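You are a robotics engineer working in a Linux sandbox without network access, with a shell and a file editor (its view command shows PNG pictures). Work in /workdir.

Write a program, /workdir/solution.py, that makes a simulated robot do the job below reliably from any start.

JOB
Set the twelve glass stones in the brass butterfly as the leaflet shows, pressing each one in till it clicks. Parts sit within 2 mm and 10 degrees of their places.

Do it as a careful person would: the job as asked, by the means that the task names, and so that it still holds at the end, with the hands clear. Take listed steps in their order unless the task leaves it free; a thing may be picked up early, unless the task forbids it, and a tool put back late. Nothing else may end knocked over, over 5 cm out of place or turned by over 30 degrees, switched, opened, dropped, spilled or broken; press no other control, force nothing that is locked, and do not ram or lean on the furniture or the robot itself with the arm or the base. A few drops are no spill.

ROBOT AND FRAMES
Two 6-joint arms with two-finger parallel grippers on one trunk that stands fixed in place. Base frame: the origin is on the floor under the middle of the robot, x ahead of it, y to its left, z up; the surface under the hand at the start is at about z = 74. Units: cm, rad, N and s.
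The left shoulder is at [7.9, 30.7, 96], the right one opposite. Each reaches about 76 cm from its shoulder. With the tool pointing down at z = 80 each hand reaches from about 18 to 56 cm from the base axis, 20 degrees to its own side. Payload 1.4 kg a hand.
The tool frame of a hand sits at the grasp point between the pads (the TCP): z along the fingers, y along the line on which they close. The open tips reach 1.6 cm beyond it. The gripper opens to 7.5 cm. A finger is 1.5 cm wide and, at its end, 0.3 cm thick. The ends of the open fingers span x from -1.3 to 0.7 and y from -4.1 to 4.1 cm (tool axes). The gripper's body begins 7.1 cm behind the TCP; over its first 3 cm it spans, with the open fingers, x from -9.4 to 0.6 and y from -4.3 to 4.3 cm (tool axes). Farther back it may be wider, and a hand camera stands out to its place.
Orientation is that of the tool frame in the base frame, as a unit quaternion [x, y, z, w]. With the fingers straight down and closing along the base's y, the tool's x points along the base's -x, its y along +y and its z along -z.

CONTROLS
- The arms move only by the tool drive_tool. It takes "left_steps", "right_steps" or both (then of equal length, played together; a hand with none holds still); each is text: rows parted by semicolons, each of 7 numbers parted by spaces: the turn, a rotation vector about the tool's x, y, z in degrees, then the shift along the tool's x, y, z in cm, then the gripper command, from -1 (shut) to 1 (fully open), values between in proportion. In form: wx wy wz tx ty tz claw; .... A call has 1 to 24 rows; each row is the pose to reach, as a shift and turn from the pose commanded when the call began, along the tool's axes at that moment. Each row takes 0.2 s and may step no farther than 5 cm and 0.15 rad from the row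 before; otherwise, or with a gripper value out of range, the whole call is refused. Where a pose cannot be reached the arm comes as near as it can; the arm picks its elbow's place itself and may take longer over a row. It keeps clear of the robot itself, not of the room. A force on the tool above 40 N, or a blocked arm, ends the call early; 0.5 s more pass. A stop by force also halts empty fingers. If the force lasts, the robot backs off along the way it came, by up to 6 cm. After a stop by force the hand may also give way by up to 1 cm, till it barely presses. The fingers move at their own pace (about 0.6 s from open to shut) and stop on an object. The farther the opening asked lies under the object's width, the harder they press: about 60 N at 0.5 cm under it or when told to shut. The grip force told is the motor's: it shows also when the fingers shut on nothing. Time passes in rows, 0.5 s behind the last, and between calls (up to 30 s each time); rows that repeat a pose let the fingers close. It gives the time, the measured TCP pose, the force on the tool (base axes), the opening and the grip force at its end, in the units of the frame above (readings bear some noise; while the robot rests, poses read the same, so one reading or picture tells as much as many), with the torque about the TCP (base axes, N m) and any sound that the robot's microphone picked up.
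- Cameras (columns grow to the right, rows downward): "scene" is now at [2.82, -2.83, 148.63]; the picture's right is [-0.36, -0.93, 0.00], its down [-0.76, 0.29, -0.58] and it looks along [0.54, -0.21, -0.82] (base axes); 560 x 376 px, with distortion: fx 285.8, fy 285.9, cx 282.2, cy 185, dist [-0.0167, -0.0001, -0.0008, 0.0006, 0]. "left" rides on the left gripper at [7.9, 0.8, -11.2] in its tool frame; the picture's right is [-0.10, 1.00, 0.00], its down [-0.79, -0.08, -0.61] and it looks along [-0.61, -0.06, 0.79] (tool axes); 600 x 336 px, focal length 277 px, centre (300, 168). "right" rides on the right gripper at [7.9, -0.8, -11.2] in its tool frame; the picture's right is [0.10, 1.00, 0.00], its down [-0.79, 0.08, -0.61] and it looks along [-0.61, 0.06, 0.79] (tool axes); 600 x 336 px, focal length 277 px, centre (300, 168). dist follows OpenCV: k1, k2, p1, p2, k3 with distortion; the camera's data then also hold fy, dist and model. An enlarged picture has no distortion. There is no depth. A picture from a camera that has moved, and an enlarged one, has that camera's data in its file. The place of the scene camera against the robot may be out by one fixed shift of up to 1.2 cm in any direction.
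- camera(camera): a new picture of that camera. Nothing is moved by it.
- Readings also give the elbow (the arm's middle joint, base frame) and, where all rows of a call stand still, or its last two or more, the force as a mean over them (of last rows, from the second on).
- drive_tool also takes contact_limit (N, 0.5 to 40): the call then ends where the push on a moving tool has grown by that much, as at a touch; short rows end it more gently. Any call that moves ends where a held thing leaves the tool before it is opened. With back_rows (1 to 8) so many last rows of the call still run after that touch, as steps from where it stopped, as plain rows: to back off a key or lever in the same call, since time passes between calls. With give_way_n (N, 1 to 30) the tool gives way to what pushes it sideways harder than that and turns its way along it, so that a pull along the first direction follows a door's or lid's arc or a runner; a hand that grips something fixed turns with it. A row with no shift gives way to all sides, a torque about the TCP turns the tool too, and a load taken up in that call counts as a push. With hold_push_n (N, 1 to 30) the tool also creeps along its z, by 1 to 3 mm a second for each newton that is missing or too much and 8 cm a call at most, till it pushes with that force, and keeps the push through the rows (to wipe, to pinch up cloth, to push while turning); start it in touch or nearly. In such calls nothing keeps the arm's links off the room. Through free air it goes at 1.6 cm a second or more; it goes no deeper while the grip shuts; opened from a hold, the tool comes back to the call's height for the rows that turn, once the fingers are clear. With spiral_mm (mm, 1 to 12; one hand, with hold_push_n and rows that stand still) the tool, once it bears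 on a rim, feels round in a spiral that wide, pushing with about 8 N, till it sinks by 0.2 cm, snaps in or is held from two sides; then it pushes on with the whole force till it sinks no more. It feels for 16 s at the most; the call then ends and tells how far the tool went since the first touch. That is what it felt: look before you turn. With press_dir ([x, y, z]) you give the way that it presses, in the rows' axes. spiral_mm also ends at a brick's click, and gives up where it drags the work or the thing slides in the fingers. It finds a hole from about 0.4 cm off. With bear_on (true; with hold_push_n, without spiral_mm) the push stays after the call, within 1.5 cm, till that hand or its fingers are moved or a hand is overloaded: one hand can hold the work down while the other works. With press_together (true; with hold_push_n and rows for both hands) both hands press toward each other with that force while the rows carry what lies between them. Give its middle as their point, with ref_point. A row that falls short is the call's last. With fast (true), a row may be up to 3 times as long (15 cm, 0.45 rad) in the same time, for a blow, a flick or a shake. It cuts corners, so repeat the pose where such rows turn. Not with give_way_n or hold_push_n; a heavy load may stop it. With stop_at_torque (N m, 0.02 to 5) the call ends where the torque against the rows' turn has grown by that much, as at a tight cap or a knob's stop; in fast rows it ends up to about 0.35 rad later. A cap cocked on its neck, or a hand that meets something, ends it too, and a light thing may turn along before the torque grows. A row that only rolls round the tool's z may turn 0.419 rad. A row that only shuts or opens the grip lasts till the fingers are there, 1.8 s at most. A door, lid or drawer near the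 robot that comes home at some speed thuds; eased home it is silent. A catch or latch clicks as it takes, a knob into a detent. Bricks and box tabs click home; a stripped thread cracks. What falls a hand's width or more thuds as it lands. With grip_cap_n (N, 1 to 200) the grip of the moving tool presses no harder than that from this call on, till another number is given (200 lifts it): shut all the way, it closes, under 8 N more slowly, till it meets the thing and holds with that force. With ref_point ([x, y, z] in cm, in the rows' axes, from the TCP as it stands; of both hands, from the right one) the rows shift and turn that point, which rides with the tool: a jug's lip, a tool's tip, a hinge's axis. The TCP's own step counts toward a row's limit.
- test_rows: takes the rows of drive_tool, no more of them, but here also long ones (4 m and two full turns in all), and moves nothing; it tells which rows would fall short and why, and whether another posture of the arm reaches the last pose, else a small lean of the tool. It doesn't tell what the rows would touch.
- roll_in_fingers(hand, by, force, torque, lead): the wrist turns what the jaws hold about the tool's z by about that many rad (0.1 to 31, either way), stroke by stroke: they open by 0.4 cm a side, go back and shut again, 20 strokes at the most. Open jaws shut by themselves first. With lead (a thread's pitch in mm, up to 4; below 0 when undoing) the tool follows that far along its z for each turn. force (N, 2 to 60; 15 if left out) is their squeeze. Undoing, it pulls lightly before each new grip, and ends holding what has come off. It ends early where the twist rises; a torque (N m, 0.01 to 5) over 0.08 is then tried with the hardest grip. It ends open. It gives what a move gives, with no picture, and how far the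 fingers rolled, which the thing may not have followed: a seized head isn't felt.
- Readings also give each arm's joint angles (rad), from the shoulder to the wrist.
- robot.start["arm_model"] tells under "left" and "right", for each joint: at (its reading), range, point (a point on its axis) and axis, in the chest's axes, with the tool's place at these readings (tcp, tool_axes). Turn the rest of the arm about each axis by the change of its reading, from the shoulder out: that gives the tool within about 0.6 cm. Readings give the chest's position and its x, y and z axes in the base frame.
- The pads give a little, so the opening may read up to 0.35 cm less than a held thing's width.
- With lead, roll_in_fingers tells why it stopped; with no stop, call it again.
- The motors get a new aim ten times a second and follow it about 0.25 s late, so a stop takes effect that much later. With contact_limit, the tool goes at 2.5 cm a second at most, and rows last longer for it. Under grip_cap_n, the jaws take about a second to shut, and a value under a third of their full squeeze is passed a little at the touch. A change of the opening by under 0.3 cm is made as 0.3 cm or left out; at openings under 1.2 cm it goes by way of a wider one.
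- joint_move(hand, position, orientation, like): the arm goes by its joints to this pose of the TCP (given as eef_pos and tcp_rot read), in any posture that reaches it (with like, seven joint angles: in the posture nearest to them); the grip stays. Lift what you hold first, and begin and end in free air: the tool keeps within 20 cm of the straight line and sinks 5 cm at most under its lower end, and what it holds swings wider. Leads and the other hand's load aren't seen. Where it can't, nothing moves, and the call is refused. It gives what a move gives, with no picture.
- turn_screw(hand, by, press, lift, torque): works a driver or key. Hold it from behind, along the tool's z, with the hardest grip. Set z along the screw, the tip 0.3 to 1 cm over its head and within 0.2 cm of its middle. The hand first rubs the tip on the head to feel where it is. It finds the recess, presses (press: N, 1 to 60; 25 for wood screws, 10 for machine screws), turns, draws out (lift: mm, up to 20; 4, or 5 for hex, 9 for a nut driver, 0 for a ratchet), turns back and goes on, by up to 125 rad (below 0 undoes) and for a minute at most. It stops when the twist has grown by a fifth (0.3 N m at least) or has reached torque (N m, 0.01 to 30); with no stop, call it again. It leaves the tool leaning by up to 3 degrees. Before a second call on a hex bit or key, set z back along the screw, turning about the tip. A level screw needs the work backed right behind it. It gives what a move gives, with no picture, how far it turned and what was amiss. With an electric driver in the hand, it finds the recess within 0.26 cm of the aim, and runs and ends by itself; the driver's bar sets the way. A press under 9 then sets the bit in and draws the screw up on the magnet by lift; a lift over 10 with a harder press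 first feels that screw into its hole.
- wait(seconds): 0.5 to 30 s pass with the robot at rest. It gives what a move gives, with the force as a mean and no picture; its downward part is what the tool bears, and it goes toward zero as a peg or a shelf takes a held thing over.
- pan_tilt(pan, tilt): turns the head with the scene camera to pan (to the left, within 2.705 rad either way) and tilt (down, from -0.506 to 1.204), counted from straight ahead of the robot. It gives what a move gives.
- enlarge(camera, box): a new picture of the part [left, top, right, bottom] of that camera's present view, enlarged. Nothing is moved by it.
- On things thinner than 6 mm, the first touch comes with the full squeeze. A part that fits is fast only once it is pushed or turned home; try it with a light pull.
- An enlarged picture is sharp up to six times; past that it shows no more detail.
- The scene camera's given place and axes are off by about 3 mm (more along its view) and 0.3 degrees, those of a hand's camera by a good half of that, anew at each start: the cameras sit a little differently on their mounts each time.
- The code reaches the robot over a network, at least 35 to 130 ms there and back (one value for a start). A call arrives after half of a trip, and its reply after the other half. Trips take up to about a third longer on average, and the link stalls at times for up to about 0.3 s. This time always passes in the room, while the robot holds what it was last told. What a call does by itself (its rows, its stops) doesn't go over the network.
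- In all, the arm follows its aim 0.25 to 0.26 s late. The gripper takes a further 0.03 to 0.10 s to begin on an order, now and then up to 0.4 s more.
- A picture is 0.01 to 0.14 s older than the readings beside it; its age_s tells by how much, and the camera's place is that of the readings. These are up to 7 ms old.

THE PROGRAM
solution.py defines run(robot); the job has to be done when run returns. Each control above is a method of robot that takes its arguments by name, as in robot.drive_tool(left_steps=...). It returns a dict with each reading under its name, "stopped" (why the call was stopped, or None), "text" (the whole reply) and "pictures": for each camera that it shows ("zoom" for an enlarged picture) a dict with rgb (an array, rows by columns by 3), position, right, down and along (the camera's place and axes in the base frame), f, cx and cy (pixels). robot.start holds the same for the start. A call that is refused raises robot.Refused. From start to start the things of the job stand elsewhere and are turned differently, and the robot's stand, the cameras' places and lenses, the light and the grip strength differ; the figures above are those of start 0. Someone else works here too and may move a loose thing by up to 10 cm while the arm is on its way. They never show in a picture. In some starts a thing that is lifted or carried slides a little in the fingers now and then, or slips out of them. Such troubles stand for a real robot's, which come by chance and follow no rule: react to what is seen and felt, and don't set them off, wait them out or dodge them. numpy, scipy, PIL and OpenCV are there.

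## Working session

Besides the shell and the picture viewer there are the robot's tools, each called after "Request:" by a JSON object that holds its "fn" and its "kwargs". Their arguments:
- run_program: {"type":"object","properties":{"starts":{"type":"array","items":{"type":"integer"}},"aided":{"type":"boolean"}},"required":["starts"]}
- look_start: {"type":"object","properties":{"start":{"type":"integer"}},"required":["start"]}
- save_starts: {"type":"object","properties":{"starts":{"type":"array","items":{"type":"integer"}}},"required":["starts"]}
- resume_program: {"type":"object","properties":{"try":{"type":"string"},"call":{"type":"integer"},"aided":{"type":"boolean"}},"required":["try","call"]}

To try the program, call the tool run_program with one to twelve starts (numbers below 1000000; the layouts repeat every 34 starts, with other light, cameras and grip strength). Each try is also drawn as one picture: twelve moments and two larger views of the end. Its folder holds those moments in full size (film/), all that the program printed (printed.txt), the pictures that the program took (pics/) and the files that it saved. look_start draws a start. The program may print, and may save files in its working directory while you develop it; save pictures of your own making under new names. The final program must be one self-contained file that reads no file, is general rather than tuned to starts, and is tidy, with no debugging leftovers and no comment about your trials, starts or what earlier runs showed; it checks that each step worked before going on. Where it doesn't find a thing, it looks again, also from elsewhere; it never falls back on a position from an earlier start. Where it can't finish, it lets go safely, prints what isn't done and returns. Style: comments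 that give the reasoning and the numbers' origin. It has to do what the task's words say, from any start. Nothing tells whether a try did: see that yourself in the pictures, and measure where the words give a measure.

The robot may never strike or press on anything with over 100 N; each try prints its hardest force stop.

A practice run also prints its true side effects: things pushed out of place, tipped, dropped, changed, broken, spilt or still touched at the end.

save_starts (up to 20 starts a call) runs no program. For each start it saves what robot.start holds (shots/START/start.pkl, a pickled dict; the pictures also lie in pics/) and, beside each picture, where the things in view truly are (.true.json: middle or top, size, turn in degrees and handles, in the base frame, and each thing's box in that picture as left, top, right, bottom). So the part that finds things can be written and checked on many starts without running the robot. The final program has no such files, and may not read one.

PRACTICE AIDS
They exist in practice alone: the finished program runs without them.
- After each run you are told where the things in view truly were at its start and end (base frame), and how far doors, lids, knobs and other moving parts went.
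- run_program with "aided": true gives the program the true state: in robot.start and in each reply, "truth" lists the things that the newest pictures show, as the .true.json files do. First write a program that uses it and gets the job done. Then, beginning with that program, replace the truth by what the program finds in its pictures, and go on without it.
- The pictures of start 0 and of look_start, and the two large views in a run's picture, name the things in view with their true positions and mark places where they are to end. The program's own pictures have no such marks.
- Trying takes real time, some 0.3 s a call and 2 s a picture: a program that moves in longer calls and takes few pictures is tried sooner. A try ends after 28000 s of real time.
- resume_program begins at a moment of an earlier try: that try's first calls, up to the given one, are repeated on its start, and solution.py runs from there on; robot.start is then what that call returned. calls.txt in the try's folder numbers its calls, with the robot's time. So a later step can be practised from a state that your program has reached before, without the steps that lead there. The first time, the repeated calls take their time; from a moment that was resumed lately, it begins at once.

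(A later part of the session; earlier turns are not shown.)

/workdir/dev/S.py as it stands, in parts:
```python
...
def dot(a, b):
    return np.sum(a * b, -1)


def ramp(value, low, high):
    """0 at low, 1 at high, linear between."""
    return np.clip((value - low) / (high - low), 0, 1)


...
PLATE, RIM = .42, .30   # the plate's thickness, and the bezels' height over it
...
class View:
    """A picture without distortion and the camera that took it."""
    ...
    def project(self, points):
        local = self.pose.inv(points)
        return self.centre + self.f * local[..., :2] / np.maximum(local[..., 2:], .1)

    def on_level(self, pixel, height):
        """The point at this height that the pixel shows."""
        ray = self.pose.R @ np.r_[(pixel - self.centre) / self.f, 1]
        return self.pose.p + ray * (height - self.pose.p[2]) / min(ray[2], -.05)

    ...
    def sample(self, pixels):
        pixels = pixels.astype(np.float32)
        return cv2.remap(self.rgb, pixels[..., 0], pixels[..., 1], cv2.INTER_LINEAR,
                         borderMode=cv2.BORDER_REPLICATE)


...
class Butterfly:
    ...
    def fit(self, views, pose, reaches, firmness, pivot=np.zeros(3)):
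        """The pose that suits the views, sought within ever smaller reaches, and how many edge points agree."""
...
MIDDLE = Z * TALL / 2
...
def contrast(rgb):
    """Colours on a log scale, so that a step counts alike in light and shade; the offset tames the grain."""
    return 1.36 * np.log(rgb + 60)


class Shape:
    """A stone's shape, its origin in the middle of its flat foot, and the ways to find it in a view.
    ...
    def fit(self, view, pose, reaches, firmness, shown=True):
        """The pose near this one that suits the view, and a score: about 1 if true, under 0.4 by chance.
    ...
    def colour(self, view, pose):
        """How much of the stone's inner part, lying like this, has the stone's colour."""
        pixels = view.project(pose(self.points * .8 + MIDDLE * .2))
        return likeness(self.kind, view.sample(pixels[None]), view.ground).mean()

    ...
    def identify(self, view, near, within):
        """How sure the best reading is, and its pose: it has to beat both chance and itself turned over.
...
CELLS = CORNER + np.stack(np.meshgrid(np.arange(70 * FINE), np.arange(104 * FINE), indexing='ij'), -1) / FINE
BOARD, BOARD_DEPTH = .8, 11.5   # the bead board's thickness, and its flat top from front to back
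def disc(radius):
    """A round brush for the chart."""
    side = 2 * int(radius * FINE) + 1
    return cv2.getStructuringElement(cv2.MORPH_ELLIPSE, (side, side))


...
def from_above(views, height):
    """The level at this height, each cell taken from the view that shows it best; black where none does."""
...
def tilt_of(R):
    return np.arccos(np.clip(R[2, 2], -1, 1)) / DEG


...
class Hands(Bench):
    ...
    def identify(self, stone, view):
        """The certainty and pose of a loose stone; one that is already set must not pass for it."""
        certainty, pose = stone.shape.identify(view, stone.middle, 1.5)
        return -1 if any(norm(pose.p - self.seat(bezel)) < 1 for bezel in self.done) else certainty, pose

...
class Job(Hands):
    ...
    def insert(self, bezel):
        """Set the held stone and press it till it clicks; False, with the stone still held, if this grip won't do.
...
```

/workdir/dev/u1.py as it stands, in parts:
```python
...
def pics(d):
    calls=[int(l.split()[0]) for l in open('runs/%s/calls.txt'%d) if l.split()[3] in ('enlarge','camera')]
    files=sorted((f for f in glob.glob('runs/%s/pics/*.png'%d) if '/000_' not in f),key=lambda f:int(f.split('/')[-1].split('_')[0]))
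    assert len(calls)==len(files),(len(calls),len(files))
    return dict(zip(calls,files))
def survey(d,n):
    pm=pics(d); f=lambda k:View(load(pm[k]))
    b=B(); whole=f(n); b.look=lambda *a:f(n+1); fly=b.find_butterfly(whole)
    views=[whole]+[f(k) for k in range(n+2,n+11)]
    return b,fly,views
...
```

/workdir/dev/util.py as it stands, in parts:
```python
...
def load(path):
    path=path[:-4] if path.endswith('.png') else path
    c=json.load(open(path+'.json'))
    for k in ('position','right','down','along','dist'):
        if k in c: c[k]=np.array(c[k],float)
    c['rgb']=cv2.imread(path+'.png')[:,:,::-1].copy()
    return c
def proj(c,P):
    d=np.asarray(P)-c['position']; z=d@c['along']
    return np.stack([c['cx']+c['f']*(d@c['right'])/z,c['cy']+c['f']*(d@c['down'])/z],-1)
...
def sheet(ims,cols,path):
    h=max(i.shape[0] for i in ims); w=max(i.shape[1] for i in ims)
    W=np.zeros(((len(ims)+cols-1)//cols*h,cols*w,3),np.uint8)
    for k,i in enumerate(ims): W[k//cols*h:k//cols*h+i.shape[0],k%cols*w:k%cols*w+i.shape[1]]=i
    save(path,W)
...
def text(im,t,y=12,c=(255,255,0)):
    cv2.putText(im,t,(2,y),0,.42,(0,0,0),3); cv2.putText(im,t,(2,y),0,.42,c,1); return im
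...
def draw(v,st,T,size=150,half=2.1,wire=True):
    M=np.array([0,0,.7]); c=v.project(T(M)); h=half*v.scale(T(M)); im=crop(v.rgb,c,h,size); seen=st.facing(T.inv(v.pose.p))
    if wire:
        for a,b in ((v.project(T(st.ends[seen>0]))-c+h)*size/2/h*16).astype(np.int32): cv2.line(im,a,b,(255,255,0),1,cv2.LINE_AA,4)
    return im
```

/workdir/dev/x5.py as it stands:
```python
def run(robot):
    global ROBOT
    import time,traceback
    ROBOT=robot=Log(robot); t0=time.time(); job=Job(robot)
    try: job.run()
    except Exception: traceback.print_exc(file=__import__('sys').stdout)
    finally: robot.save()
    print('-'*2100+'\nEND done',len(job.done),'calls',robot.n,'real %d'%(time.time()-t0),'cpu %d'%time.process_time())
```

```bash
cd /workdir && cat > dev/u2.py <<'E'
# patch colours in the first survey of each run
import sys; sys.path.insert(0,'dev')
from u1 import *
def first(d):
    L=[l.split() for l in open('runs/%s/calls.txt'%d)]
    return [int(l[0]) for l in L if l[3]=='camera'][0]+1
out={}
for d in sorted(glob.glob('runs/02[2-9]_*')):
    d=d[5:]
    try: b,fly,views=survey(d,first(d))
    except Exception as e: print(d,e); continue
    rgb=from_above(views,fly.p[2]-PLATE+BOARD/2)
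    smooth = cv2.GaussianBlur(contrast(cv2.medianBlur(rgb, 5)), (0, 0), 1)
    edge = np.sqrt(sum(dot(g, g) for g in (cv2.Sobel(smooth, -1, *axes) / 8 for axes in ((1, 0), (0, 1)))))
    even = cv2.morphologyEx(np.uint8((edge < .03) & (rgb.max(-1) > 70)), cv2.MORPH_OPEN, disc(.5))
    _, labels, stats, _ = cv2.connectedComponentsWithStats(even, connectivity=4)
    P=[(labels == i, np.median(rgb[labels == i], 0)) for i in np.argsort(-stats[1:, -1]) + 1 if stats[i, -1] > 100*36]
    grey=next(c for _,c in P if c.min()>.75*c.max())
    line='%s grey %s'%(d[:3]+d[9:],grey.round().astype(int))
    for m,c in P:
        r,g,bl=np.log(c/grey); (cx,cy),(w,h),a=cv2.minAreaRect(np.float32(CELLS[m]))
        if r>-.1 and r-bl>.03: line+=' |%.2f %.2f %.2f A%d %.1fx%.1f'%(r,r-bl,g-bl,m.sum()/36,max(w,h),min(w,h))
    print(line)
E
python3 dev/u2.py
```

```text
0220 grey [208 194 173] |0.15 0.19 0.12 A366 35.3x10.8 |0.08 1.39 1.12 A148 17.8x17.0
0221 grey [165 163 157] |0.20 0.22 0.13 A349 35.5x11.0 |0.25 0.26 -0.04 A300 37.8x16.7 |0.16 1.39 1.11 A227 23.0x17.3
02210 grey [204 196 187] |0.21 0.24 -0.04 A455 32.8x21.8 |0.14 0.20 0.13 A377 35.5x10.9 |0.06 1.38 1.10 A171 20.8x17.1
02217 grey [166 160 147] |0.19 0.22 0.13 A378 35.3x11.0 |0.11 1.43 1.14 A190 21.9x17.2 |0.24 0.26 -0.04 A141 21.3x11.8
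0222 grey [195 187 175] |0.16 0.20 0.13 A377 35.4x10.9 |0.09 1.37 1.10 A209 23.2x17.3
02226 grey [196 188 173] |0.19 0.21 -0.04 A479 37.8x21.5 |0.13 0.20 0.12 A380 35.6x11.0 |0.06 1.41 1.13 A191 23.0x17.3
0224 grey [178 181 173] |0.19 0.22 0.13 A336 35.3x10.8 |0.13 1.38 1.09 A215 23.0x17.1 |0.35 0.05 0.03 A152 20.4x12.3 |0.34 0.05 0.03 A147 15.8x15.2 |0.30 0.08 0.05 A105 17.7x7.6 |0.28 0.26 -0.04 A101 15.0x10.3
0226 grey [212 202 186] |0.16 0.18 0.12 A364 35.5x10.8 |0.07 1.38 1.10 A144 22.8x17.2
02311 grey [202 193 177] |0.17 0.20 0.13 A342 35.5x10.9 |0.10 1.38 1.11 A207 23.1x17.1
02312 grey [165 161 150] |0.18 0.22 0.13 A354 35.3x11.0 |0.11 1.39 1.11 A226 23.0x17.1 |0.34 0.06 0.03 A147 17.7x12.3 |0.35 0.05 0.03 A142 15.8x15.7 |0.32 0.07 0.04 A132 19.7x10.9
02313 grey [165 166 157] |0.20 0.22 0.13 A377 35.3x10.8 |0.13 1.39 1.11 A179 23.3x15.6 |0.25 0.26 -0.05 A118 20.8x10.7
02314 grey [164 158 151] |0.16 0.20 0.13 A354 35.4x11.1 |0.20 0.23 -0.04 A313 37.8x16.8 |0.10 1.40 1.12 A230 23.2x17.5
02315 grey [195 194 184] |0.20 0.20 0.12 A364 35.4x11.0 |0.03 1.38 1.10 A173 20.6x17.2 |0.23 0.23 -0.04 A125 21.3x11.0 |0.25 0.04 0.02 A116 14.6x10.0
02316 grey [196 192 183] |0.16 0.19 0.12 A358 35.5x10.9 |0.07 1.37 1.10 A192 21.5x17.1
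0237 grey [184 175 159] |0.17 0.22 0.13 A361 35.5x11.1 |0.08 1.38 1.11 A209 23.0x17.2 |0.28 0.06 0.04 A127 19.0x10.8
0239 grey [175 173 159] |0.16 0.22 0.13 A316 35.5x9.0 |0.09 1.39 1.11 A209 23.2x17.3 |0.33 0.04 0.02 A178 19.4x15.1 |0.33 0.03 0.02 A175 20.2x18.5 |0.32 0.05 0.03 A111 20.4x8.9
02418 grey [165 164 156] |0.24 0.23 0.14 A353 35.3x10.8 |0.39 0.03 0.02 A203 22.5x14.1 |0.22 1.39 1.11 A197 23.1x17.4 |0.39 0.04 0.02 A179 24.3x15.1 |0.32 0.09 0.05 A106 21.8x7.5 |0.35 0.27 -0.03 A101 11.0x10.7
02420 grey [157 160 159] |0.17 0.23 0.13 A357 35.6x10.9 |0.14 1.36 1.08 A219 23.1x17.1 |0.37 0.08 0.05 A211 21.6x14.1 |0.36 0.08 0.05 A154 20.0x14.0 |0.37 0.09 0.05 A136 21.2x9.6
02421 grey [208 214 207] |0.15 0.20 0.12 A343 35.5x10.9 |0.08 1.33 1.05 A206 21.7x17.0
02422 grey [198 192 174] |0.16 0.21 0.13 A367 35.3x10.8 |0.12 1.36 1.09 A189 21.3x17.2 |0.25 0.03 0.03 A147 18.9x14.4
02423 grey [201 193 194] |0.21 0.19 0.12 A364 35.5x10.8 |-0.03 1.38 1.09 A150 17.0x16.3 |0.21 0.07 0.04 A112 14.7x10.2
02424 grey [187 182 172] |0.19 0.21 0.13 A371 35.5x11.0 |0.24 0.25 -0.04 A280 37.8x16.2 |0.11 1.36 1.08 A197 23.1x17.1
02425 grey [193 190 175] |0.18 0.20 0.12 A372 35.5x10.9 |0.23 0.20 -0.04 A220 27.0x15.3 |-0.06 1.42 1.13 A207 23.0x17.4 |0.19 0.07 0.03 A109 14.7x9.7
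02428 grey [194 192 180] |0.20 0.20 0.13 A375 35.4x10.9 |0.11 1.38 1.10 A151 23.4x15.4 |0.21 0.24 -0.05 A134 21.3x11.3
02519 grey [166 160 147] |0.21 0.22 0.13 A351 35.4x10.8 |0.15 1.44 1.15 A205 23.1x17.4 |0.35 0.03 0.02 A110 15.0x9.5
02527 grey [188 178 167] |0.23 0.25 -0.04 A468 37.8x21.3 |0.14 0.21 0.12 A368 35.4x11.0 |0.10 1.39 1.11 A211 21.1x17.0
02529 grey [189 181 168] |0.16 0.20 0.13 A350 35.5x10.9 |-0.05 1.42 1.13 A183 21.2x16.5
0253 grey [124 131 125] |0.21 0.23 0.13 A349 35.5x10.9 |0.17 1.44 1.15 A218 23.0x17.2 |0.39 0.07 0.04 A180 19.7x14.7 |0.39 0.08 0.04 A178 19.4x17.3 |0.32 0.09 0.05 A123 21.8x7.7
02531 grey [189 180 170] |0.22 0.22 0.13 A358 35.6x10.9 |0.19 1.41 1.12 A219 23.1x17.3 |0.30 0.05 0.04 A132 19.0x11.1
02532 grey [176 177 166] |0.23 0.23 0.13 A369 35.5x10.8 |0.22 1.40 1.11 A193 23.1x17.0 |0.37 0.03 0.02 A158 20.5x14.5 |0.33 0.09 0.05 A143 20.2x11.1
02533 grey [168 168 165] |0.18 0.22 0.13 A364 35.4x11.0 |0.14 1.35 1.07 A220 23.2x17.3 |0.34 0.07 0.04 A210 23.3x14.5 |0.26 0.27 -0.04 A203 32.7x15.5 |0.34 0.06 0.04 A176 24.4x14.7
0255 grey [182 172 161] |0.18 0.21 0.13 A385 35.5x10.9 |0.08 1.39 1.11 A210 21.8x17.1 |0.23 0.25 -0.04 A110 15.8x10.8
026102 grey [184 182 168] |0.17 0.22 0.13 A364 35.3x10.8 |0.11 1.41 1.12 A142 18.9x17.1
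026103 grey [171 171 171] |0.20 0.23 0.13 A347 35.6x11.0 |0.16 1.37 1.09 A222 23.0x17.3 |0.25 0.27 -0.04 A215 32.2x15.0 |0.35 0.04 0.03 A169 20.3x15.1 |0.34 0.05 0.04 A128 14.8x14.3
026104 grey [180 185 174] |0.16 0.21 0.13 A377 35.4x10.9 |0.09 1.38 1.10 A201 23.2x16.9
026105 grey [180 175 164] |0.19 0.22 0.13 A347 35.5x10.9 |0.16 1.37 1.09 A218 23.0x17.2 |0.28 0.05 0.04 A116 21.0x7.6
026106 grey [169 165 154] |0.20 0.23 0.13 A337 35.3x10.8 |0.12 1.41 1.12 A212 23.1x16.9 |0.35 0.05 0.03 A160 20.2x14.5 |0.35 0.05 0.03 A130 14.8x14.7 |0.28 0.27 -0.04 A116 15.3x11.3
026107 grey [187 192 190] |0.18 0.21 0.13 A384 35.4x10.9 |-0.06 1.38 1.09 A127 16.6x12.1 |0.24 0.24 -0.04 A123 21.0x10.8
026108 grey [233 225 207] |0.09 0.11 0.11 A364 35.3x10.8 |0.06 1.36 1.09 A161 23.0x17.3
026109 grey [191 180 167] |0.19 0.22 0.13 A361 35.3x11.0 |0.13 1.37 1.09 A210 23.1x17.0 |0.28 0.04 0.03 A133 19.3x10.7
026110 grey [206 197 180] |0.17 0.21 0.13 A375 35.5x10.9 |0.10 1.38 1.10 A208 23.1x17.2
026111 grey [178 174 160] |0.17 0.22 0.13 A313 35.3x9.0 |0.10 1.39 1.11 A210 23.1x17.3 |0.28 0.07 0.04 A173 23.4x11.5
026112 grey [208 208 191] |0.20 0.20 -0.04 A478 37.8x21.3 |0.12 0.19 0.12 A377 35.5x10.9 |0.07 1.38 1.10 A168 20.7x17.1
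026113 grey [216 224 216] |0.16 0.18 0.13 A342 35.5x10.9 |0.09 1.35 1.07 A193 21.7x16.9
```

```bash
cd /workdir && cat > dev/u3.py <<'E'
# light of saved starts: colour of the table in the scene picture and in the hands'
import sys; sys.path.insert(0,'dev')
from util import *
import os
def stats(d):
    o=[]
    for cam in ('scene','right','left'):
        c=load(d+'/pics/000_%s'%cam); g=np.stack(np.meshgrid(np.arange(33,62,1.),np.arange(-45,50,1.),[74.]),-1).reshape(-1,3)
        uv=proj(c,g); H,W=c['rgb'].shape[:2]; ok=(uv[:,0]>2)&(uv[:,0]<W-3)&(uv[:,1]>2)&(uv[:,1]<H-3)&((g-c['position'])@c['along']>1); uv=uv[ok].astype(int)
        px=c['rgb'][uv[:,1],uv[:,0]].astype(float); px=px[(px.min(1)>.72*px.max(1))&(px.min(1)>70)]
        o.append(np.median(px,0) if len(px)>30 else np.zeros(3))
    return o
if __name__=='__main__':
    R=[(int(os.path.basename(d)),stats(d)) for d in glob.glob('shots/*') if int(os.path.basename(d))>=int(sys.argv[1])]+[(-int(d.split('start')[1]),stats(d)) for d in glob.glob('runs/026_start108')]
    R.sort(key=lambda r:-r[1][0].max()); k=int(sys.argv[2])
    f=lambda r:'%d:%s/%s'%(r[0],','.join('%d'%v for v in r[1][0]),','.join('%d'%v for v in r[1][1]))
    print(len(R),'bright',*map(f,R[:k])); print('dark',*map(f,R[-k:]))
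    R.sort(key=lambda r:r[1][0][0]/max(r[1][0][2],1)); print('blue',*map(f,R[:k])); print('warm',*map(f,R[-k:]))
    R=[r for r in R if r[1][1].max()>0]
    R.sort(key=lambda r:-r[1][1].max()); print('hand bright',*map(f,R[:k])); print('hand dark',*map(f,R[-k:]))
    R.sort(key=lambda r:r[1][1][0]/max(r[1][1][2],1)); print('hand blue',*map(f,R[:k])); print('hand warm',*map(f,R[-k:]))
E
python3 dev/u3.py 0 6
```

```text
55 bright -108:219,210,188/245,239,217 213:213,209,199/207,200,189 200:212,199,185/210,202,184 204:209,196,180/204,194,177 219:208,199,180/209,204,185 217:208,198,185/199,191,177
dark 212:156,151,141/210,209,198 14:153,145,136/197,188,182 215:151,142,131/216,207,194 17:150,143,132/174,166,152 19:150,144,132/168,162,151 3:128,135,129/206,198,177
blue 211:176,180,179/164,172,171 203:167,170,169/185,191,188 3:128,135,129/206,198,177 20:166,168,165/155,159,158 216:167,169,163/178,185,178 4:177,178,170/201,194,183
warm 205:190,182,164/236,229,208 30:182,174,157/203,194,180 204:209,196,180/204,194,177 7:180,170,155/209,198,178 -108:219,210,188/245,239,217 0:196,183,163/215,205,186
hand bright 15:198,196,182/253,253,235 -108:219,210,188/245,239,217 206:198,195,188/236,232,219 205:190,182,164/236,229,208 6:169,159,146/230,220,193 23:171,161,156/227,216,208
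hand dark 17:150,143,132/174,166,152 32:167,167,155/172,173,162 211:176,180,179/164,172,171 16:177,169,156/170,162,146 19:150,144,132/168,162,151 20:166,168,165/155,159,158
hand blue 211:176,180,179/164,172,171 20:166,168,165/155,159,158 203:167,170,169/185,191,188 216:167,169,163/178,185,178 209:175,166,159/175,175,172 18:167,167,158/210,209,206
hand warm 16:177,169,156/170,162,146 9:192,189,173/205,196,175 7:180,170,155/209,198,178 6:169,159,146/230,220,193 202:178,170,157/217,200,180 210:183,183,163/214,195,170
```

```bash
cd /workdir && cat > dev/u4.py <<'E'
import sys; sys.path.insert(0,'dev')
from u1 import *
ims=[]
for a in sys.argv[1:]:
    d,n=a.split(':'); pm=pics(d); n=min(pm,key=lambda k:abs(k-int(n))); im=load(pm[n])['rgb']; im=cv2.resize(im,(450,int(450*im.shape[0]/im.shape[1])),interpolation=cv2.INTER_AREA); ims.append(text(im,'%s %d'%(d,n)))
sheet(ims,3,'v/a.png')
E
cat > dev/calls.sh <<'E'
awk -v a=$2 -v b=$3 '$1>=a && $1<=b {printf "%s%s ", $1, substr($4,1,1)} END{print ""}' runs/$1/calls.txt
E
sh dev/calls.sh 026_start108 33 200; python3 dev/u4.py 026_start108:36 026_start108:40 026_start108:63 026_start108:67 026_start108:89 026_start108:93 026_start108:115 026_start108:120 026_start108:166
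```

```text
33e 34t 35d 36e 37t 38d 39d 40e 41d 42d 43d 44d 45d 46e 47e 48e 49e 50e 51e 52e 53e 54e 55e 56e 57e 58e 59t 60d 61d 62e 63t 64d 65d 66e 67d 68d 69d 70d 71d 72e 73e 74e 75e 76e 77e 78e 79e 80e 81e 82e 83e 84e 85t 86d 87d 88e 89t 90d 91d 92e 93d 94d 95d 96d 97d 98e 99e 100e 101e 102e 103e 104e 105e 106e 107e 108e 109e 110e 111t 112d 113d 114e 115t 116d 117d 118e 119d 120d 121d 122d 123d 124d 125e 126e 127e 128e 129e 130e 131e 132e 133e 134e 135e 136e 137e 138e 139e 140d 141e 142d 143e 144d 145d 146d 147e 148d 149d 150d 151e 152d 153e 154t 155d 156e 157t 158d 159d 160e 161d 162d 163d 164d 165d 166d 167d 168d 169d 170e 171t 172d 173d 174d 175d 176d 177d 178d 179d 180d 181d 182e 183e 184d 185d 186d 187d 188d 189d 190d 191d 192d 193d 194d 195d 196d 197d 198d 199d 200d 
```

View /workdir/v/a.png

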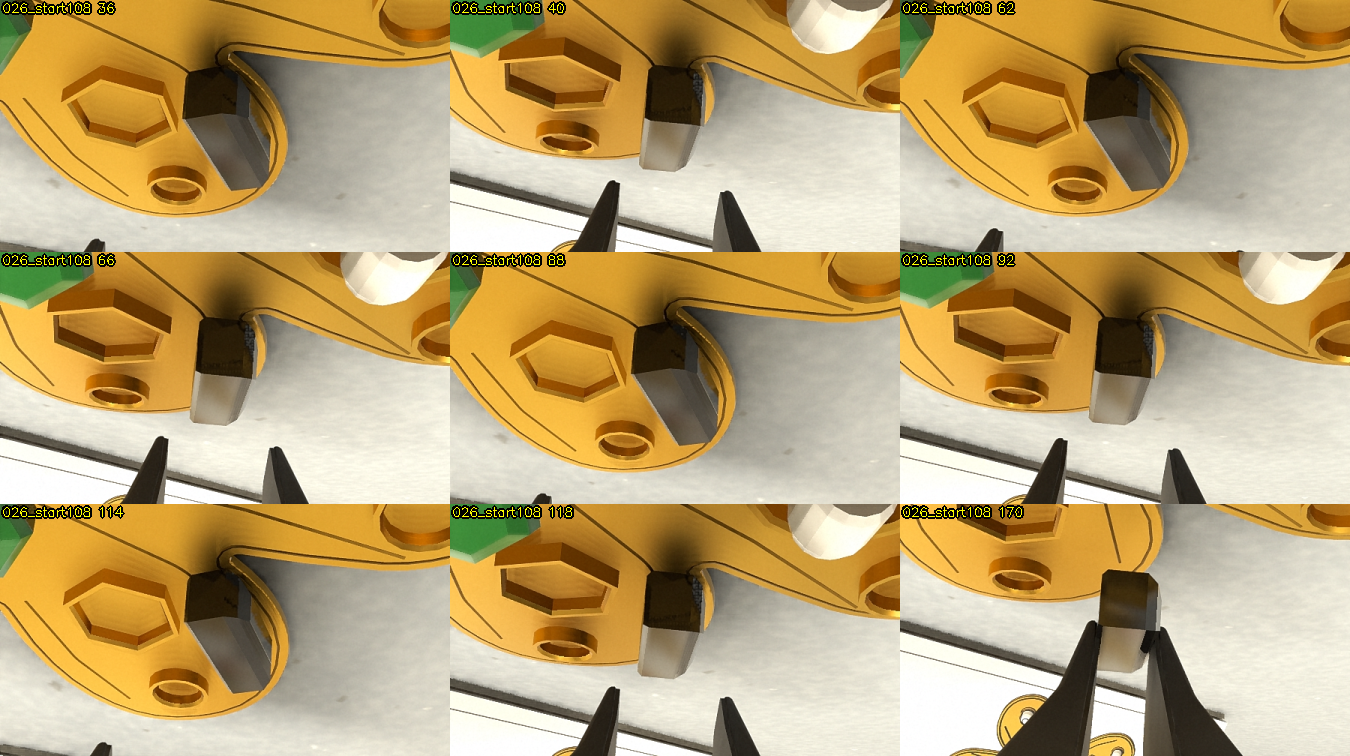

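```bash
cd /workdir && cat > dev/u5.py <<'E'
import sys; sys.path.insert(0,'dev')
from u1 import *
d='026_start108'; pm=pics(d); sh=Shape('black'); ims=[]
for n in (36,40,66,92,118,156,160):
    v=View(load(pm[n])); near=v.on_level(v.size/2,75.2)
    c,pose=sh.identify(v,near,1.5)
    raw=sh.fit(v,pose,(),None)[1]
    print(n,'ground',v.ground,'cert %.2f'%c,'raw %.2f'%raw,'colour %.2f'%sh.colour(v,pose),pose(MIDDLE),'tilt',tilt_of(pose.R).round())
    px=v.sample(v.project(pose(sh.points*.8+MIDDLE*.2))[None])[0]; print('   value pct',np.percentile(px.max(-1),[10,30,50,70,90])/v.ground)
    ims.append(draw(v,sh,pose,250,2.6))
sheet(ims,4,'v/a.png')
E
python3 dev/u5.py
```

```text
36 ground 212.0 cert 0.08 raw 0.48 colour 0.98 [ 69.205 -11.158  75.081] tilt 12.0
   value pct [0.347 0.388 0.406 0.434 0.474]
40 ground 221.0 cert -0.30 raw 0.35 colour 0.26 [ 66.885 -12.116  75.629] tilt 2.0
   value pct [0.163 0.188 0.25  0.57  0.646]
66 ground 227.0 cert -0.30 raw 0.30 colour 0.29 [ 66.561 -12.323  75.649] tilt 5.0
   value pct [0.172 0.192 0.256 0.56  0.631]
92 ground 219.0 cert -0.28 raw 0.45 colour 0.24 [ 67.813 -11.262  75.574] tilt 1.0
   value pct [0.184 0.538 0.579 0.633 0.715]
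118 ground 217.0 cert -0.30 raw 0.34 colour 0.27 [ 66.781 -12.243  75.665] tilt 3.0
   value pct [0.175 0.19  0.254 0.566 0.649]
156 ground 222.0 cert 0.22 raw 0.69 colour 0.81 [ 66.383 -12.411  76.085] tilt 93.0
   value pct [0.173 0.312 0.382 0.411 0.447]
160 ground 220.0 cert -0.09 raw 0.53 colour 0.71 [ 69.022 -10.502  75.203] tilt 168.0
   value pct [0.47  0.507 0.528 0.541 0.561]
```

View /workdir/v/a.png

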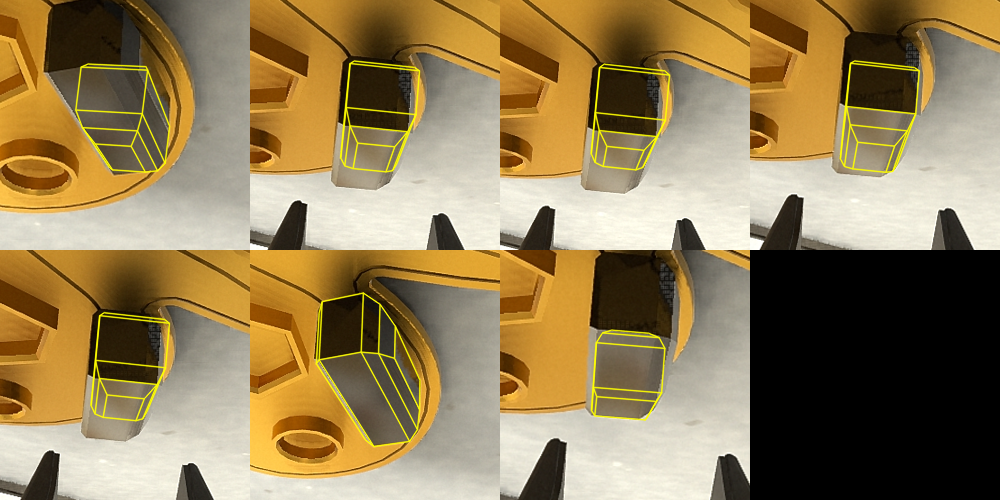

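```bash
cd /workdir && grep -n "note(" src/50_bench.py src/60_job.py | cut -c1-210; grep -a -m12 "black" runs/025_start5/printed.txt | cut -c1-200
```

```text
src/50_bench.py:56:        note('butterfly', round(best, 2), int(support), pose.p, rotvec(pose.R)[2] / DEG)
src/50_bench.py:90:        note('  bezel', bezel, 'brass %.2f' % brass) if brass > .3 else None
src/50_bench.py:108:                    note('  stone', kind, place, round(strength, 2))
src/50_bench.py:178:        note('calibrated', arm.side, len(sights), (best.x[:6] / DEG).round(1), best.x[6:], arm.mount.p, np.abs(best.fun[:-9]).max().round(1) if sights else '')
src/60_job.py:219:            note('  grasp cost %.1f lean %.0f q' % (option[0], -np.arcsin(tool.R[2, 0]) / DEG), arm.solve(tool)[0], 'width %.1f' % shape.width(held.R[1]))
src/60_job.py:227:            note('  again', again(MIDDLE) - pose(MIDDLE), 'tilt %.0f score %.2f colour %.2f' % (tilt_of(again.R), score, shape.colour(view, again)))
src/60_job.py:253:        note('  width %.2f' % arm.width, arm.pose(TIP) - tool(TIP))
src/60_job.py:269:        note('  held', rel(held, seen), 'score %.2f' % score)
src/60_job.py:294:        note('  put down at', (tool @ held)(MIDDLE), 'lean %.0f tilt %.0f cost %.1f' % (lean / DEG, tilt_of(tool.R @ held.R), option[0] if option else -1))
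src/60_job.py:337:        note('  sight', int(support), fly(seat) - self.fly(seat), (rotvec(fly.R @ self.fly.R.T) / DEG).round(1))
src/60_job.py:353:                note('  no seating', cost)
src/60_job.py:359:                note('  seating cost %.1f lean %.0f q' % (cost, -np.arcsin(above.R[2, 0]) / DEG), arm.solve(above)[0])
src/60_job.py:374:            note('  attempt', attempt, 'clicked', arm.clicked)
src/60_job.py:407:        note('   lead %.0f slope %.2f doubt %.2f' % ((np.arctan2(way[1], way[0]) - arm.q[0]) / DEG % 360, slope, doubt))
src/60_job.py:411:        note('   drift', drift)
src/60_job.py:426:        note('   worked', arm.pose(held.p) - seat.p)
src/60_job.py:439:                note('   press', force, arm.clicked, arm.reply[arm.side + '_force'], arm.pose(point) - tool(point))
src/60_job.py:458:                note(' clearing', other.shape.kind)
src/60_job.py:502:        note('span %.1f -> %.1f' % (self.span(self.fly), self.span(target)), target.p - self.fly.p, 'turn %.0f' % (rotvec(target.R @ self.fly.R.T)[2] / DEG), [s.shape.kind for s in self.in_the
src/60_job.py:517:        note('off home', self.home and self.fly.p - self.home.p)
src/60_job.py:537:        note(' drag by', BEZELS[bezel][0], arm.side, 'cost %.1f' % cost)
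src/60_job.py:549:        note('  width %.2f of %.2f' % (arm.width, width))
src/60_job.py:558:                note('  lag', lag, force)
src/60_job.py:610:                note('== bezel', bezel, BEZELS[bezel][0])
#15   stone black [ 58.67 -15.5 ] 0.97
#15 == bezel 0 black
#92   stone black [ 58.67 -15.5 ] 0.97
#96  found black [ 58.83 -15.62  74.56] tilt 1 score 1.00 rival 0.54 TRUE [ 57.9 -15.5  74.7] 0
#100  found black [ 58.84 -15.81  74.56] tilt 0 score 0.59 rival 0.40 TRUE [ 57.9 -15.5  74.7] 0
Looking afresh: the black stone does not click in.
#157   stone black [36.67  2.5 ] 0.79
#161  found black [36.03  2.15 75.41] tilt 1 score 0.89 rival 0.53 TRUE [35.3  2.3 75.5] 0
#165  found black [36.14  2.1  75.45] tilt 0 score 0.65 rival 0.40 TRUE [35.3  2.3 75.5] 0
```

```bash
cd /workdir && grep -n "found" src/*.py dev/x0.py dev/x5.py | grep -v "self.found\|#" | cut -c1-200; diff <(cat src/*.py) <(head -n $(cat src/*.py | wc -l) runs/025_start5/solution.py) | head -20; grep -ah "found black" runs/02[2-5]*/printed.txt | wc -l;  grep -ah "found black" runs/01[2-9]*/printed.txt | wc -l
```

```text
src/20_views.py:81:        """How many pixels each found edge lies beside the model's."""
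src/20_views.py:90:    """Robust Gauss-Newton steps that lay the model's edges on the found ones.
src/30_stones.py:198:        note(' found', self.kind, pose(MIDDLE), 'tilt %.0f score %.2f rival %.2f' % (tilt_of(pose.R), score, rival), truth(self, self.kind, pose(MIDDLE)))
src/36_chart.py:107:        found = []
src/36_chart.py:119:            found += [(value, kind, place) for value, place in zip((strength * trust)[peaks], CELLS[peaks])]
src/36_chart.py:122:        for blob in sorted(found, key=lambda blob: -blob[0] * (.5 if blob[1] == 'white' else 1)):
src/50_bench.py:99:        """Take the best blobs for the stones not yet found; those under sure must stand a close look."""
src/60_job.py:606:            print('Not done: the butterfly was not found, so no stone is set.')
72
392
```

```bash
cd /workdir && cat > dev/u6.py <<'E'
# black stone: variants of the colour rule on recorded close views
import sys,re,os; sys.path.insert(0,'dev')
os.environ['OMP_NUM_THREADS']='1'; os.environ['OPENBLAS_NUM_THREADS']='1'
from u1 import *
cv2.setNumThreads(1)
data=[]
for d in sorted(glob.glob('runs/02[2-5]_*')):
    pm=None
    for l in open(d+'/printed.txt',errors='ignore'):
        m=re.match(r'#(\d+)\s+found black \[(.*?)\] tilt (\d+) score (\S+) rival (\S+) TRUE \[(.*?)\] (\d+)',l)
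        if m:
            pm=pm or pics(d[5:]); data.append((d[5:],int(m[1]),pm[int(m[1])],int(m[7]),float(m[4])-float(m[5])))
pm=pics('026_start108'); data=[('108',n,pm[n],93,0) for n in (36,40,62,66,88,92,114,118,156,160)]+data
old=S.likeness
def variant(k):
    def like(kind,rgb,ground):
        if kind!='black' or k==0: return old(kind,rgb,ground)
        hue, strength, value = np.moveaxis(cv2.cvtColor(np.float32(rgb), cv2.COLOR_RGB2HSV), -1, 0)
        v=value/ground
        if k==1: return ramp(v,.7,.45)*np.maximum(ramp(strength,.75,.5),ramp(v,.35,.25))
        if k==2: return np.maximum(ramp(v,.8,.55)*ramp(strength,.75,.5),ramp(v,.35,.25))
    return like
k=int(sys.argv[1]); S.likeness=variant(k); sh=Shape('black'); out=[]
for d,n,f,tilt,c0 in data:
    v=View(load(f)); near=v.on_level(v.size/2,75.2); c,pose=sh.identify(v,near,1.5)
    out.append((d,n,tilt,c,tilt_of(pose.R),pose(MIDDLE),sh.colour(v,pose)))
pickle.dump(out,open('/tmp/black%d.pkl'%k,'wb'))
E
(python3 dev/u6.py 1 & python3 dev/u6.py 2 & wait) 2>&1 | tail -5
```

```text
(no output)
```

Request:
{"fn": "save_starts", "kwargs": {"starts": [220,221,222,223,224,225,226,227,228,229,230,231,232,233,234,235,236,237,238,239]}}

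```text
shots/220: start.pkl, pics/000_scene.true.json, pics/000_right.true.json, pics/000_left.true.json
shots/221: start.pkl, pics/000_scene.true.json, pics/000_right.true.json, pics/000_left.true.json
shots/222: start.pkl, pics/000_scene.true.json, pics/000_right.true.json, pics/000_left.true.json
shots/223: start.pkl, pics/000_scene.true.json, pics/000_right.true.json, pics/000_left.true.json
shots/224: start.pkl, pics/000_scene.true.json, pics/000_right.true.json, pics/000_left.true.json
shots/225: start.pkl, pics/000_scene.true.json, pics/000_right.true.json, pics/000_left.true.json
shots/226: start.pkl, pics/000_scene.true.json, pics/000_right.true.json, pics/000_left.true.json
shots/227: start.pkl, pics/000_scene.true.json, pics/000_right.true.json, pics/000_left.true.json
shots/228: start.pkl, pics/000_scene.true.json, pics/000_right.true.json, pics/000_left.true.json
shots/229: start.pkl, pics/000_scene.true.json, pics/000_right.true.json, pics/000_left.true.json
shots/230: start.pkl, pics/000_scene.true.json, pics/000_right.true.json, pics/000_left.true.json
shots/231: start.pkl, pics/000_scene.true.json, pics/000_right.true.json, pics/000_left.true.json
shots/232: start.pkl, pics/000_scene.true.json, pics/000_right.true.json, pics/000_left.true.json
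shots/233: start.pkl, pics/000_scene.true.json, pics/000_right.true.json, pics/000_left.true.json
shots/234: start.pkl, pics/000_scene.true.json, pics/000_right.true.json, pics/000_left.true.json
shots/235: start.pkl, pics/000_scene.true.json, pics/000_right.true.json, pics/000_left.true.json
shots/236: start.pkl, pics/000_scene.true.json, pics/000_right.true.json, pics/000_left.true.json
shots/237: start.pkl, pics/000_scene.true.json, pics/000_right.true.json, pics/000_left.true.json
shots/238: start.pkl, pics/000_scene.true.json, pics/000_right.true.json, pics/000_left.true.json
shots/239: start.pkl, pics/000_scene.true.json, pics/000_right.true.json, pics/000_left.true.json
```

Request:
{"fn": "save_starts", "kwargs": {"starts": [240,241,242,243,244,245,246,247,248,249,250,251,252,253,254,255,256,257,258,259]}}

```text
shots/240: start.pkl, pics/000_scene.true.json, pics/000_right.true.json, pics/000_left.true.json
shots/241: start.pkl, pics/000_scene.true.json, pics/000_right.true.json, pics/000_left.true.json
shots/242: start.pkl, pics/000_scene.true.json, pics/000_right.true.json, pics/000_left.true.json
shots/243: start.pkl, pics/000_scene.true.json, pics/000_right.true.json, pics/000_left.true.json
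shots/244: start.pkl, pics/000_scene.true.json, pics/000_right.true.json, pics/000_left.true.json
shots/245: start.pkl, pics/000_scene.true.json, pics/000_right.true.json, pics/000_left.true.json
shots/246: start.pkl, pics/000_scene.true.json, pics/000_right.true.json, pics/000_left.true.json
shots/247: start.pkl, pics/000_scene.true.json, pics/000_right.true.json, pics/000_left.true.json
shots/248: start.pkl, pics/000_scene.true.json, pics/000_right.true.json, pics/000_left.true.json
shots/249: start.pkl, pics/000_scene.true.json, pics/000_right.true.json, pics/000_left.true.json
shots/250: start.pkl, pics/000_scene.true.json, pics/000_right.true.json, pics/000_left.true.json
shots/251: start.pkl, pics/000_scene.true.json, pics/000_right.true.json, pics/000_left.true.json
shots/252: start.pkl, pics/000_scene.true.json, pics/000_right.true.json, pics/000_left.true.json
shots/253: start.pkl, pics/000_scene.true.json, pics/000_right.true.json, pics/000_left.true.json
shots/254: start.pkl, pics/000_scene.true.json, pics/000_right.true.json, pics/000_left.true.json
shots/255: start.pkl, pics/000_scene.true.json, pics/000_right.true.json, pics/000_left.true.json
shots/256: start.pkl, pics/000_scene.true.json, pics/000_right.true.json, pics/000_left.true.json
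shots/257: start.pkl, pics/000_scene.true.json, pics/000_right.true.json, pics/000_left.true.json
shots/258: start.pkl, pics/000_scene.true.json, pics/000_right.true.json, pics/000_left.true.json
shots/259: start.pkl, pics/000_scene.true.json, pics/000_right.true.json, pics/000_left.true.json
```

Request:
{"fn": "save_starts", "kwargs": {"starts": [260,261,262,263,264,265,266,267,268,269,270,271,272,273,274,275,276,277,278,279]}}

```text
shots/260: start.pkl, pics/000_scene.true.json, pics/000_right.true.json, pics/000_left.true.json
shots/261: start.pkl, pics/000_scene.true.json, pics/000_right.true.json, pics/000_left.true.json
shots/262: start.pkl, pics/000_scene.true.json, pics/000_right.true.json, pics/000_left.true.json
shots/263: start.pkl, pics/000_scene.true.json, pics/000_right.true.json, pics/000_left.true.json
shots/264: start.pkl, pics/000_scene.true.json, pics/000_right.true.json, pics/000_left.true.json
shots/265: start.pkl, pics/000_scene.true.json, pics/000_right.true.json, pics/000_left.true.json
shots/266: start.pkl, pics/000_scene.true.json, pics/000_right.true.json, pics/000_left.true.json
shots/267: start.pkl, pics/000_scene.true.json, pics/000_right.true.json, pics/000_left.true.json
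shots/268: start.pkl, pics/000_scene.true.json, pics/000_right.true.json, pics/000_left.true.json
shots/269: start.pkl, pics/000_scene.true.json, pics/000_right.true.json, pics/000_left.true.json
shots/270: start.pkl, pics/000_scene.true.json, pics/000_right.true.json, pics/000_left.true.json
shots/271: start.pkl, pics/000_scene.true.json, pics/000_right.true.json, pics/000_left.true.json
shots/272: start.pkl, pics/000_scene.true.json, pics/000_right.true.json, pics/000_left.true.json
shots/273: start.pkl, pics/000_scene.true.json, pics/000_right.true.json, pics/000_left.true.json
shots/274: start.pkl, pics/000_scene.true.json, pics/000_right.true.json, pics/000_left.true.json
shots/275: start.pkl, pics/000_scene.true.json, pics/000_right.true.json, pics/000_left.true.json
shots/276: start.pkl, pics/000_scene.true.json, pics/000_right.true.json, pics/000_left.true.json
shots/277: start.pkl, pics/000_scene.true.json, pics/000_right.true.json, pics/000_left.true.json
shots/278: start.pkl, pics/000_scene.true.json, pics/000_right.true.json, pics/000_left.true.json
shots/279: start.pkl, pics/000_scene.true.json, pics/000_right.true.json, pics/000_left.true.json
```

Request:
{"fn": "save_starts", "kwargs": {"starts": [280,281,282,283,284,285,286,287,288,289,290,291,292,293,294,295,296,297,298,299]}}

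```text
shots/280: start.pkl, pics/000_scene.true.json, pics/000_right.true.json, pics/000_left.true.json
shots/281: start.pkl, pics/000_scene.true.json, pics/000_right.true.json, pics/000_left.true.json
shots/282: start.pkl, pics/000_scene.true.json, pics/000_right.true.json, pics/000_left.true.json
shots/283: start.pkl, pics/000_scene.true.json, pics/000_right.true.json, pics/000_left.true.json
shots/284: start.pkl, pics/000_scene.true.json, pics/000_right.true.json, pics/000_left.true.json
shots/285: start.pkl, pics/000_scene.true.json, pics/000_right.true.json, pics/000_left.true.json
shots/286: start.pkl, pics/000_scene.true.json, pics/000_right.true.json, pics/000_left.true.json
shots/287: start.pkl, pics/000_scene.true.json, pics/000_right.true.json, pics/000_left.true.json
shots/288: start.pkl, pics/000_scene.true.json, pics/000_right.true.json, pics/000_left.true.json
shots/289: start.pkl, pics/000_scene.true.json, pics/000_right.true.json, pics/000_left.true.json
shots/290: start.pkl, pics/000_scene.true.json, pics/000_right.true.json, pics/000_left.true.json
shots/291: start.pkl, pics/000_scene.true.json, pics/000_right.true.json, pics/000_left.true.json
shots/292: start.pkl, pics/000_scene.true.json, pics/000_right.true.json, pics/000_left.true.json
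shots/293: start.pkl, pics/000_scene.true.json, pics/000_right.true.json, pics/000_left.true.json
shots/294: start.pkl, pics/000_scene.true.json, pics/000_right.true.json, pics/000_left.true.json
shots/295: start.pkl, pics/000_scene.true.json, pics/000_right.true.json, pics/000_left.true.json
shots/296: start.pkl, pics/000_scene.true.json, pics/000_right.true.json, pics/000_left.true.json
shots/297: start.pkl, pics/000_scene.true.json, pics/000_right.true.json, pics/000_left.true.json
shots/298: start.pkl, pics/000_scene.true.json, pics/000_right.true.json, pics/000_left.true.json
shots/299: start.pkl, pics/000_scene.true.json, pics/000_right.true.json, pics/000_left.true.json
```

```bash
cd /workdir && python3 dev/u3.py 200 7; timeout 500 python3 dev/u6.py 0; cat > dev/u7.py <<'E'
import pickle,numpy as np,sys
R=[pickle.load(open('/tmp/black%s.pkl'%k,'rb')) for k in sys.argv[1:]]
for rows in zip(*R):
    ok=[abs(r[4]-r[2])<12 for r in rows]
    if rows[0][0]=='108' or not all(ok) or min(r[3] for r in rows)<.17: print(rows[0][0],rows[0][1],'true',rows[0][2],' | '.join('c %.2f tilt %3.0f col %.2f'%(r[3],r[4],r[6]) for r in rows))
for r in R: print('right',sum(abs(x[4]-x[2])<12 for x in r),'of',len(r),'sure&right',sum(abs(x[4]-x[2])<12 and x[3]>=.17 for x in r),'sure&wrong',sum(abs(x[4]-x[2])>=12 and x[3]>=.17 for x in r))
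E
python3 dev/u7.py 0 1 2
```

```text
101 bright 287:215,218,219/217,224,225 -108:219,210,188/245,239,217 213:213,209,199/207,200,189 200:212,199,185/210,202,184 245:209,202,183/196,199,186 204:209,196,180/204,194,177 219:208,199,180/209,204,185
dark 257:156,147,138/197,185,172 288:154,148,136/210,200,182 267:154,153,137/182,173,159 215:151,142,131/216,207,194 280:150,141,132/210,194,179 255:146,142,134/191,184,170 272:139,139,129/212,207,191
blue 287:215,218,219/217,224,225 211:176,180,179/164,172,171 203:167,170,169/185,191,188 239:165,164,163/187,174,166 216:167,169,163/178,185,178 227:179,179,173/204,193,182 269:177,175,170/204,205,202
warm 273:205,193,175/239,230,203 224:184,171,157/186,190,182 254:170,158,145/213,204,182 263:179,170,151/186,174,162 249:160,148,133/204,190,177 283:188,170,156/203,202,191 298:196,180,162/227,227,213
hand bright 221:172,165,153/254,244,220 259:185,176,162/248,237,218 250:202,201,181/244,246,235 -108:219,210,188/245,239,217 262:180,176,165/240,225,204 244:200,193,173/239,230,205 273:205,193,175/239,230,203
hand dark 267:154,153,137/182,173,159 260:159,155,148/180,179,176 295:184,180,164/178,174,156 275:184,174,160/178,173,157 209:175,166,159/175,175,172 211:176,180,179/164,172,171 258:163,160,150/171,166,153
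hand blue 235:171,161,154/187,199,202 211:176,180,179/164,172,171 287:215,218,219/217,224,225 203:167,170,169/185,191,188 268:168,164,148/183,198,184 216:167,169,163/178,185,178 269:177,175,170/204,205,202
hand warm 280:150,141,132/210,194,179 262:180,176,165/240,225,204 273:205,193,175/239,230,203 286:192,184,173/201,186,169 202:178,170,157/217,200,180 248:172,163,152/225,198,179 210:183,183,163/214,195,170
108 36 true 93 c 0.08 tilt  12 col 0.98 | c 0.12 tilt  17 col 0.96 | c 0.15 tilt  17 col 1.00
108 40 true 93 c -0.30 tilt   2 col 0.26 | c 0.06 tilt  91 col 0.99 | c 0.05 tilt 178 col 0.91
108 62 true 93 c 0.04 tilt   5 col 0.97 | c 0.09 tilt  17 col 0.95 | c 0.12 tilt  17 col 0.99
108 66 true 93 c -0.30 tilt   5 col 0.29 | c 0.15 tilt  89 col 0.99 | c 0.01 tilt  23 col 0.99
108 88 true 93 c 0.18 tilt  91 col 0.82 | c 0.13 tilt  17 col 0.96 | c 0.14 tilt  17 col 0.99
108 92 true 93 c -0.28 tilt   1 col 0.24 | c 0.14 tilt  89 col 0.99 | c 0.10 tilt 178 col 0.90
108 114 true 93 c 0.22 tilt  93 col 0.81 | c 0.14 tilt  17 col 0.97 | c 0.15 tilt  17 col 1.00
108 118 true 93 c -0.30 tilt   3 col 0.27 | c 0.08 tilt  89 col 0.98 | c 0.07 tilt 177 col 0.89
108 156 true 93 c 0.22 tilt  93 col 0.81 | c 0.11 tilt 174 col 0.99 | c 0.12 tilt  18 col 0.99
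108 160 true 93 c -0.09 tilt 168 col 0.71 | c 0.09 tilt   5 col 0.79 | c 0.23 tilt  91 col 0.99
022_start10 171 true 0 c 0.04 tilt 178 col 0.81 | c 0.14 tilt 174 col 1.00 | c 0.07 tilt  61 col 1.00
022_start10 174 true 0 c 0.02 tilt  26 col 0.62 | c 0.19 tilt  19 col 0.97 | c 0.03 tilt  96 col 0.96
022_start10 177 true 0 c -0.20 tilt  29 col 0.64 | c 0.13 tilt   4 col 0.78 | c 0.10 tilt  31 col 1.00
022_start10 181 true 0 c -0.05 tilt 172 col 0.73 | c 0.08 tilt  33 col 1.00 | c 0.03 tilt  99 col 0.88
022_start10 185 true 0 c 0.01 tilt  31 col 0.89 | c 0.14 tilt   3 col 0.73 | c 0.01 tilt  25 col 0.96
022_start2 58 true 7 c 0.13 tilt   1 col 0.83 | c 0.16 tilt   1 col 0.86 | c 0.18 tilt   5 col 0.92
022_start6 129 true 90 c 0.01 tilt   8 col 1.00 | c 0.01 tilt   8 col 1.00 | c 0.06 tilt  14 col 1.00
022_start6 137 true 90 c 0.03 tilt  69 col 0.81 | c 0.20 tilt 135 col 0.97 | c 0.21 tilt 135 col 0.97
023_start14 90 true 0 c 0.09 tilt  21 col 0.98 | c 0.09 tilt  21 col 0.98 | c 0.13 tilt  27 col 1.00
023_start16 125 true 0 c -0.38 tilt   5 col 0.30 | c -0.38 tilt   5 col 0.30 | c -0.33 tilt 133 col 0.80
024_start18 58 true 9 c 0.15 tilt   7 col 0.90 | c 0.21 tilt   6 col 0.92 | c 0.21 tilt   7 col 0.94
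024_start28 58 true 0 c 0.13 tilt   2 col 0.84 | c 0.13 tilt   2 col 0.84 | c 0.27 tilt   2 col 0.96
025_start19 251 true 0 c 0.16 tilt 170 col 0.89 | c 0.16 tilt 170 col 0.89 | c 0.33 tilt   2 col 0.97
025_start27 61 true 180 c 0.09 tilt 173 col 0.79 | c 0.01 tilt 169 col 0.84 | c 0.07 tilt 178 col 0.85
025_start27 66 true 180 c 0.18 tilt   6 col 1.00 | c 0.18 tilt   6 col 1.00 | c 0.04 tilt 178 col 1.00
025_start29 106 true 0 c 0.10 tilt   1 col 0.92 | c 0.10 tilt   1 col 0.92 | c 0.12 tilt   2 col 1.00
right 60 of 77 sure&right 54 sure&wrong 1
right 63 of 77 sure&right 52 sure&wrong 3
right 59 of 77 sure&right 56 sure&wrong 1
```

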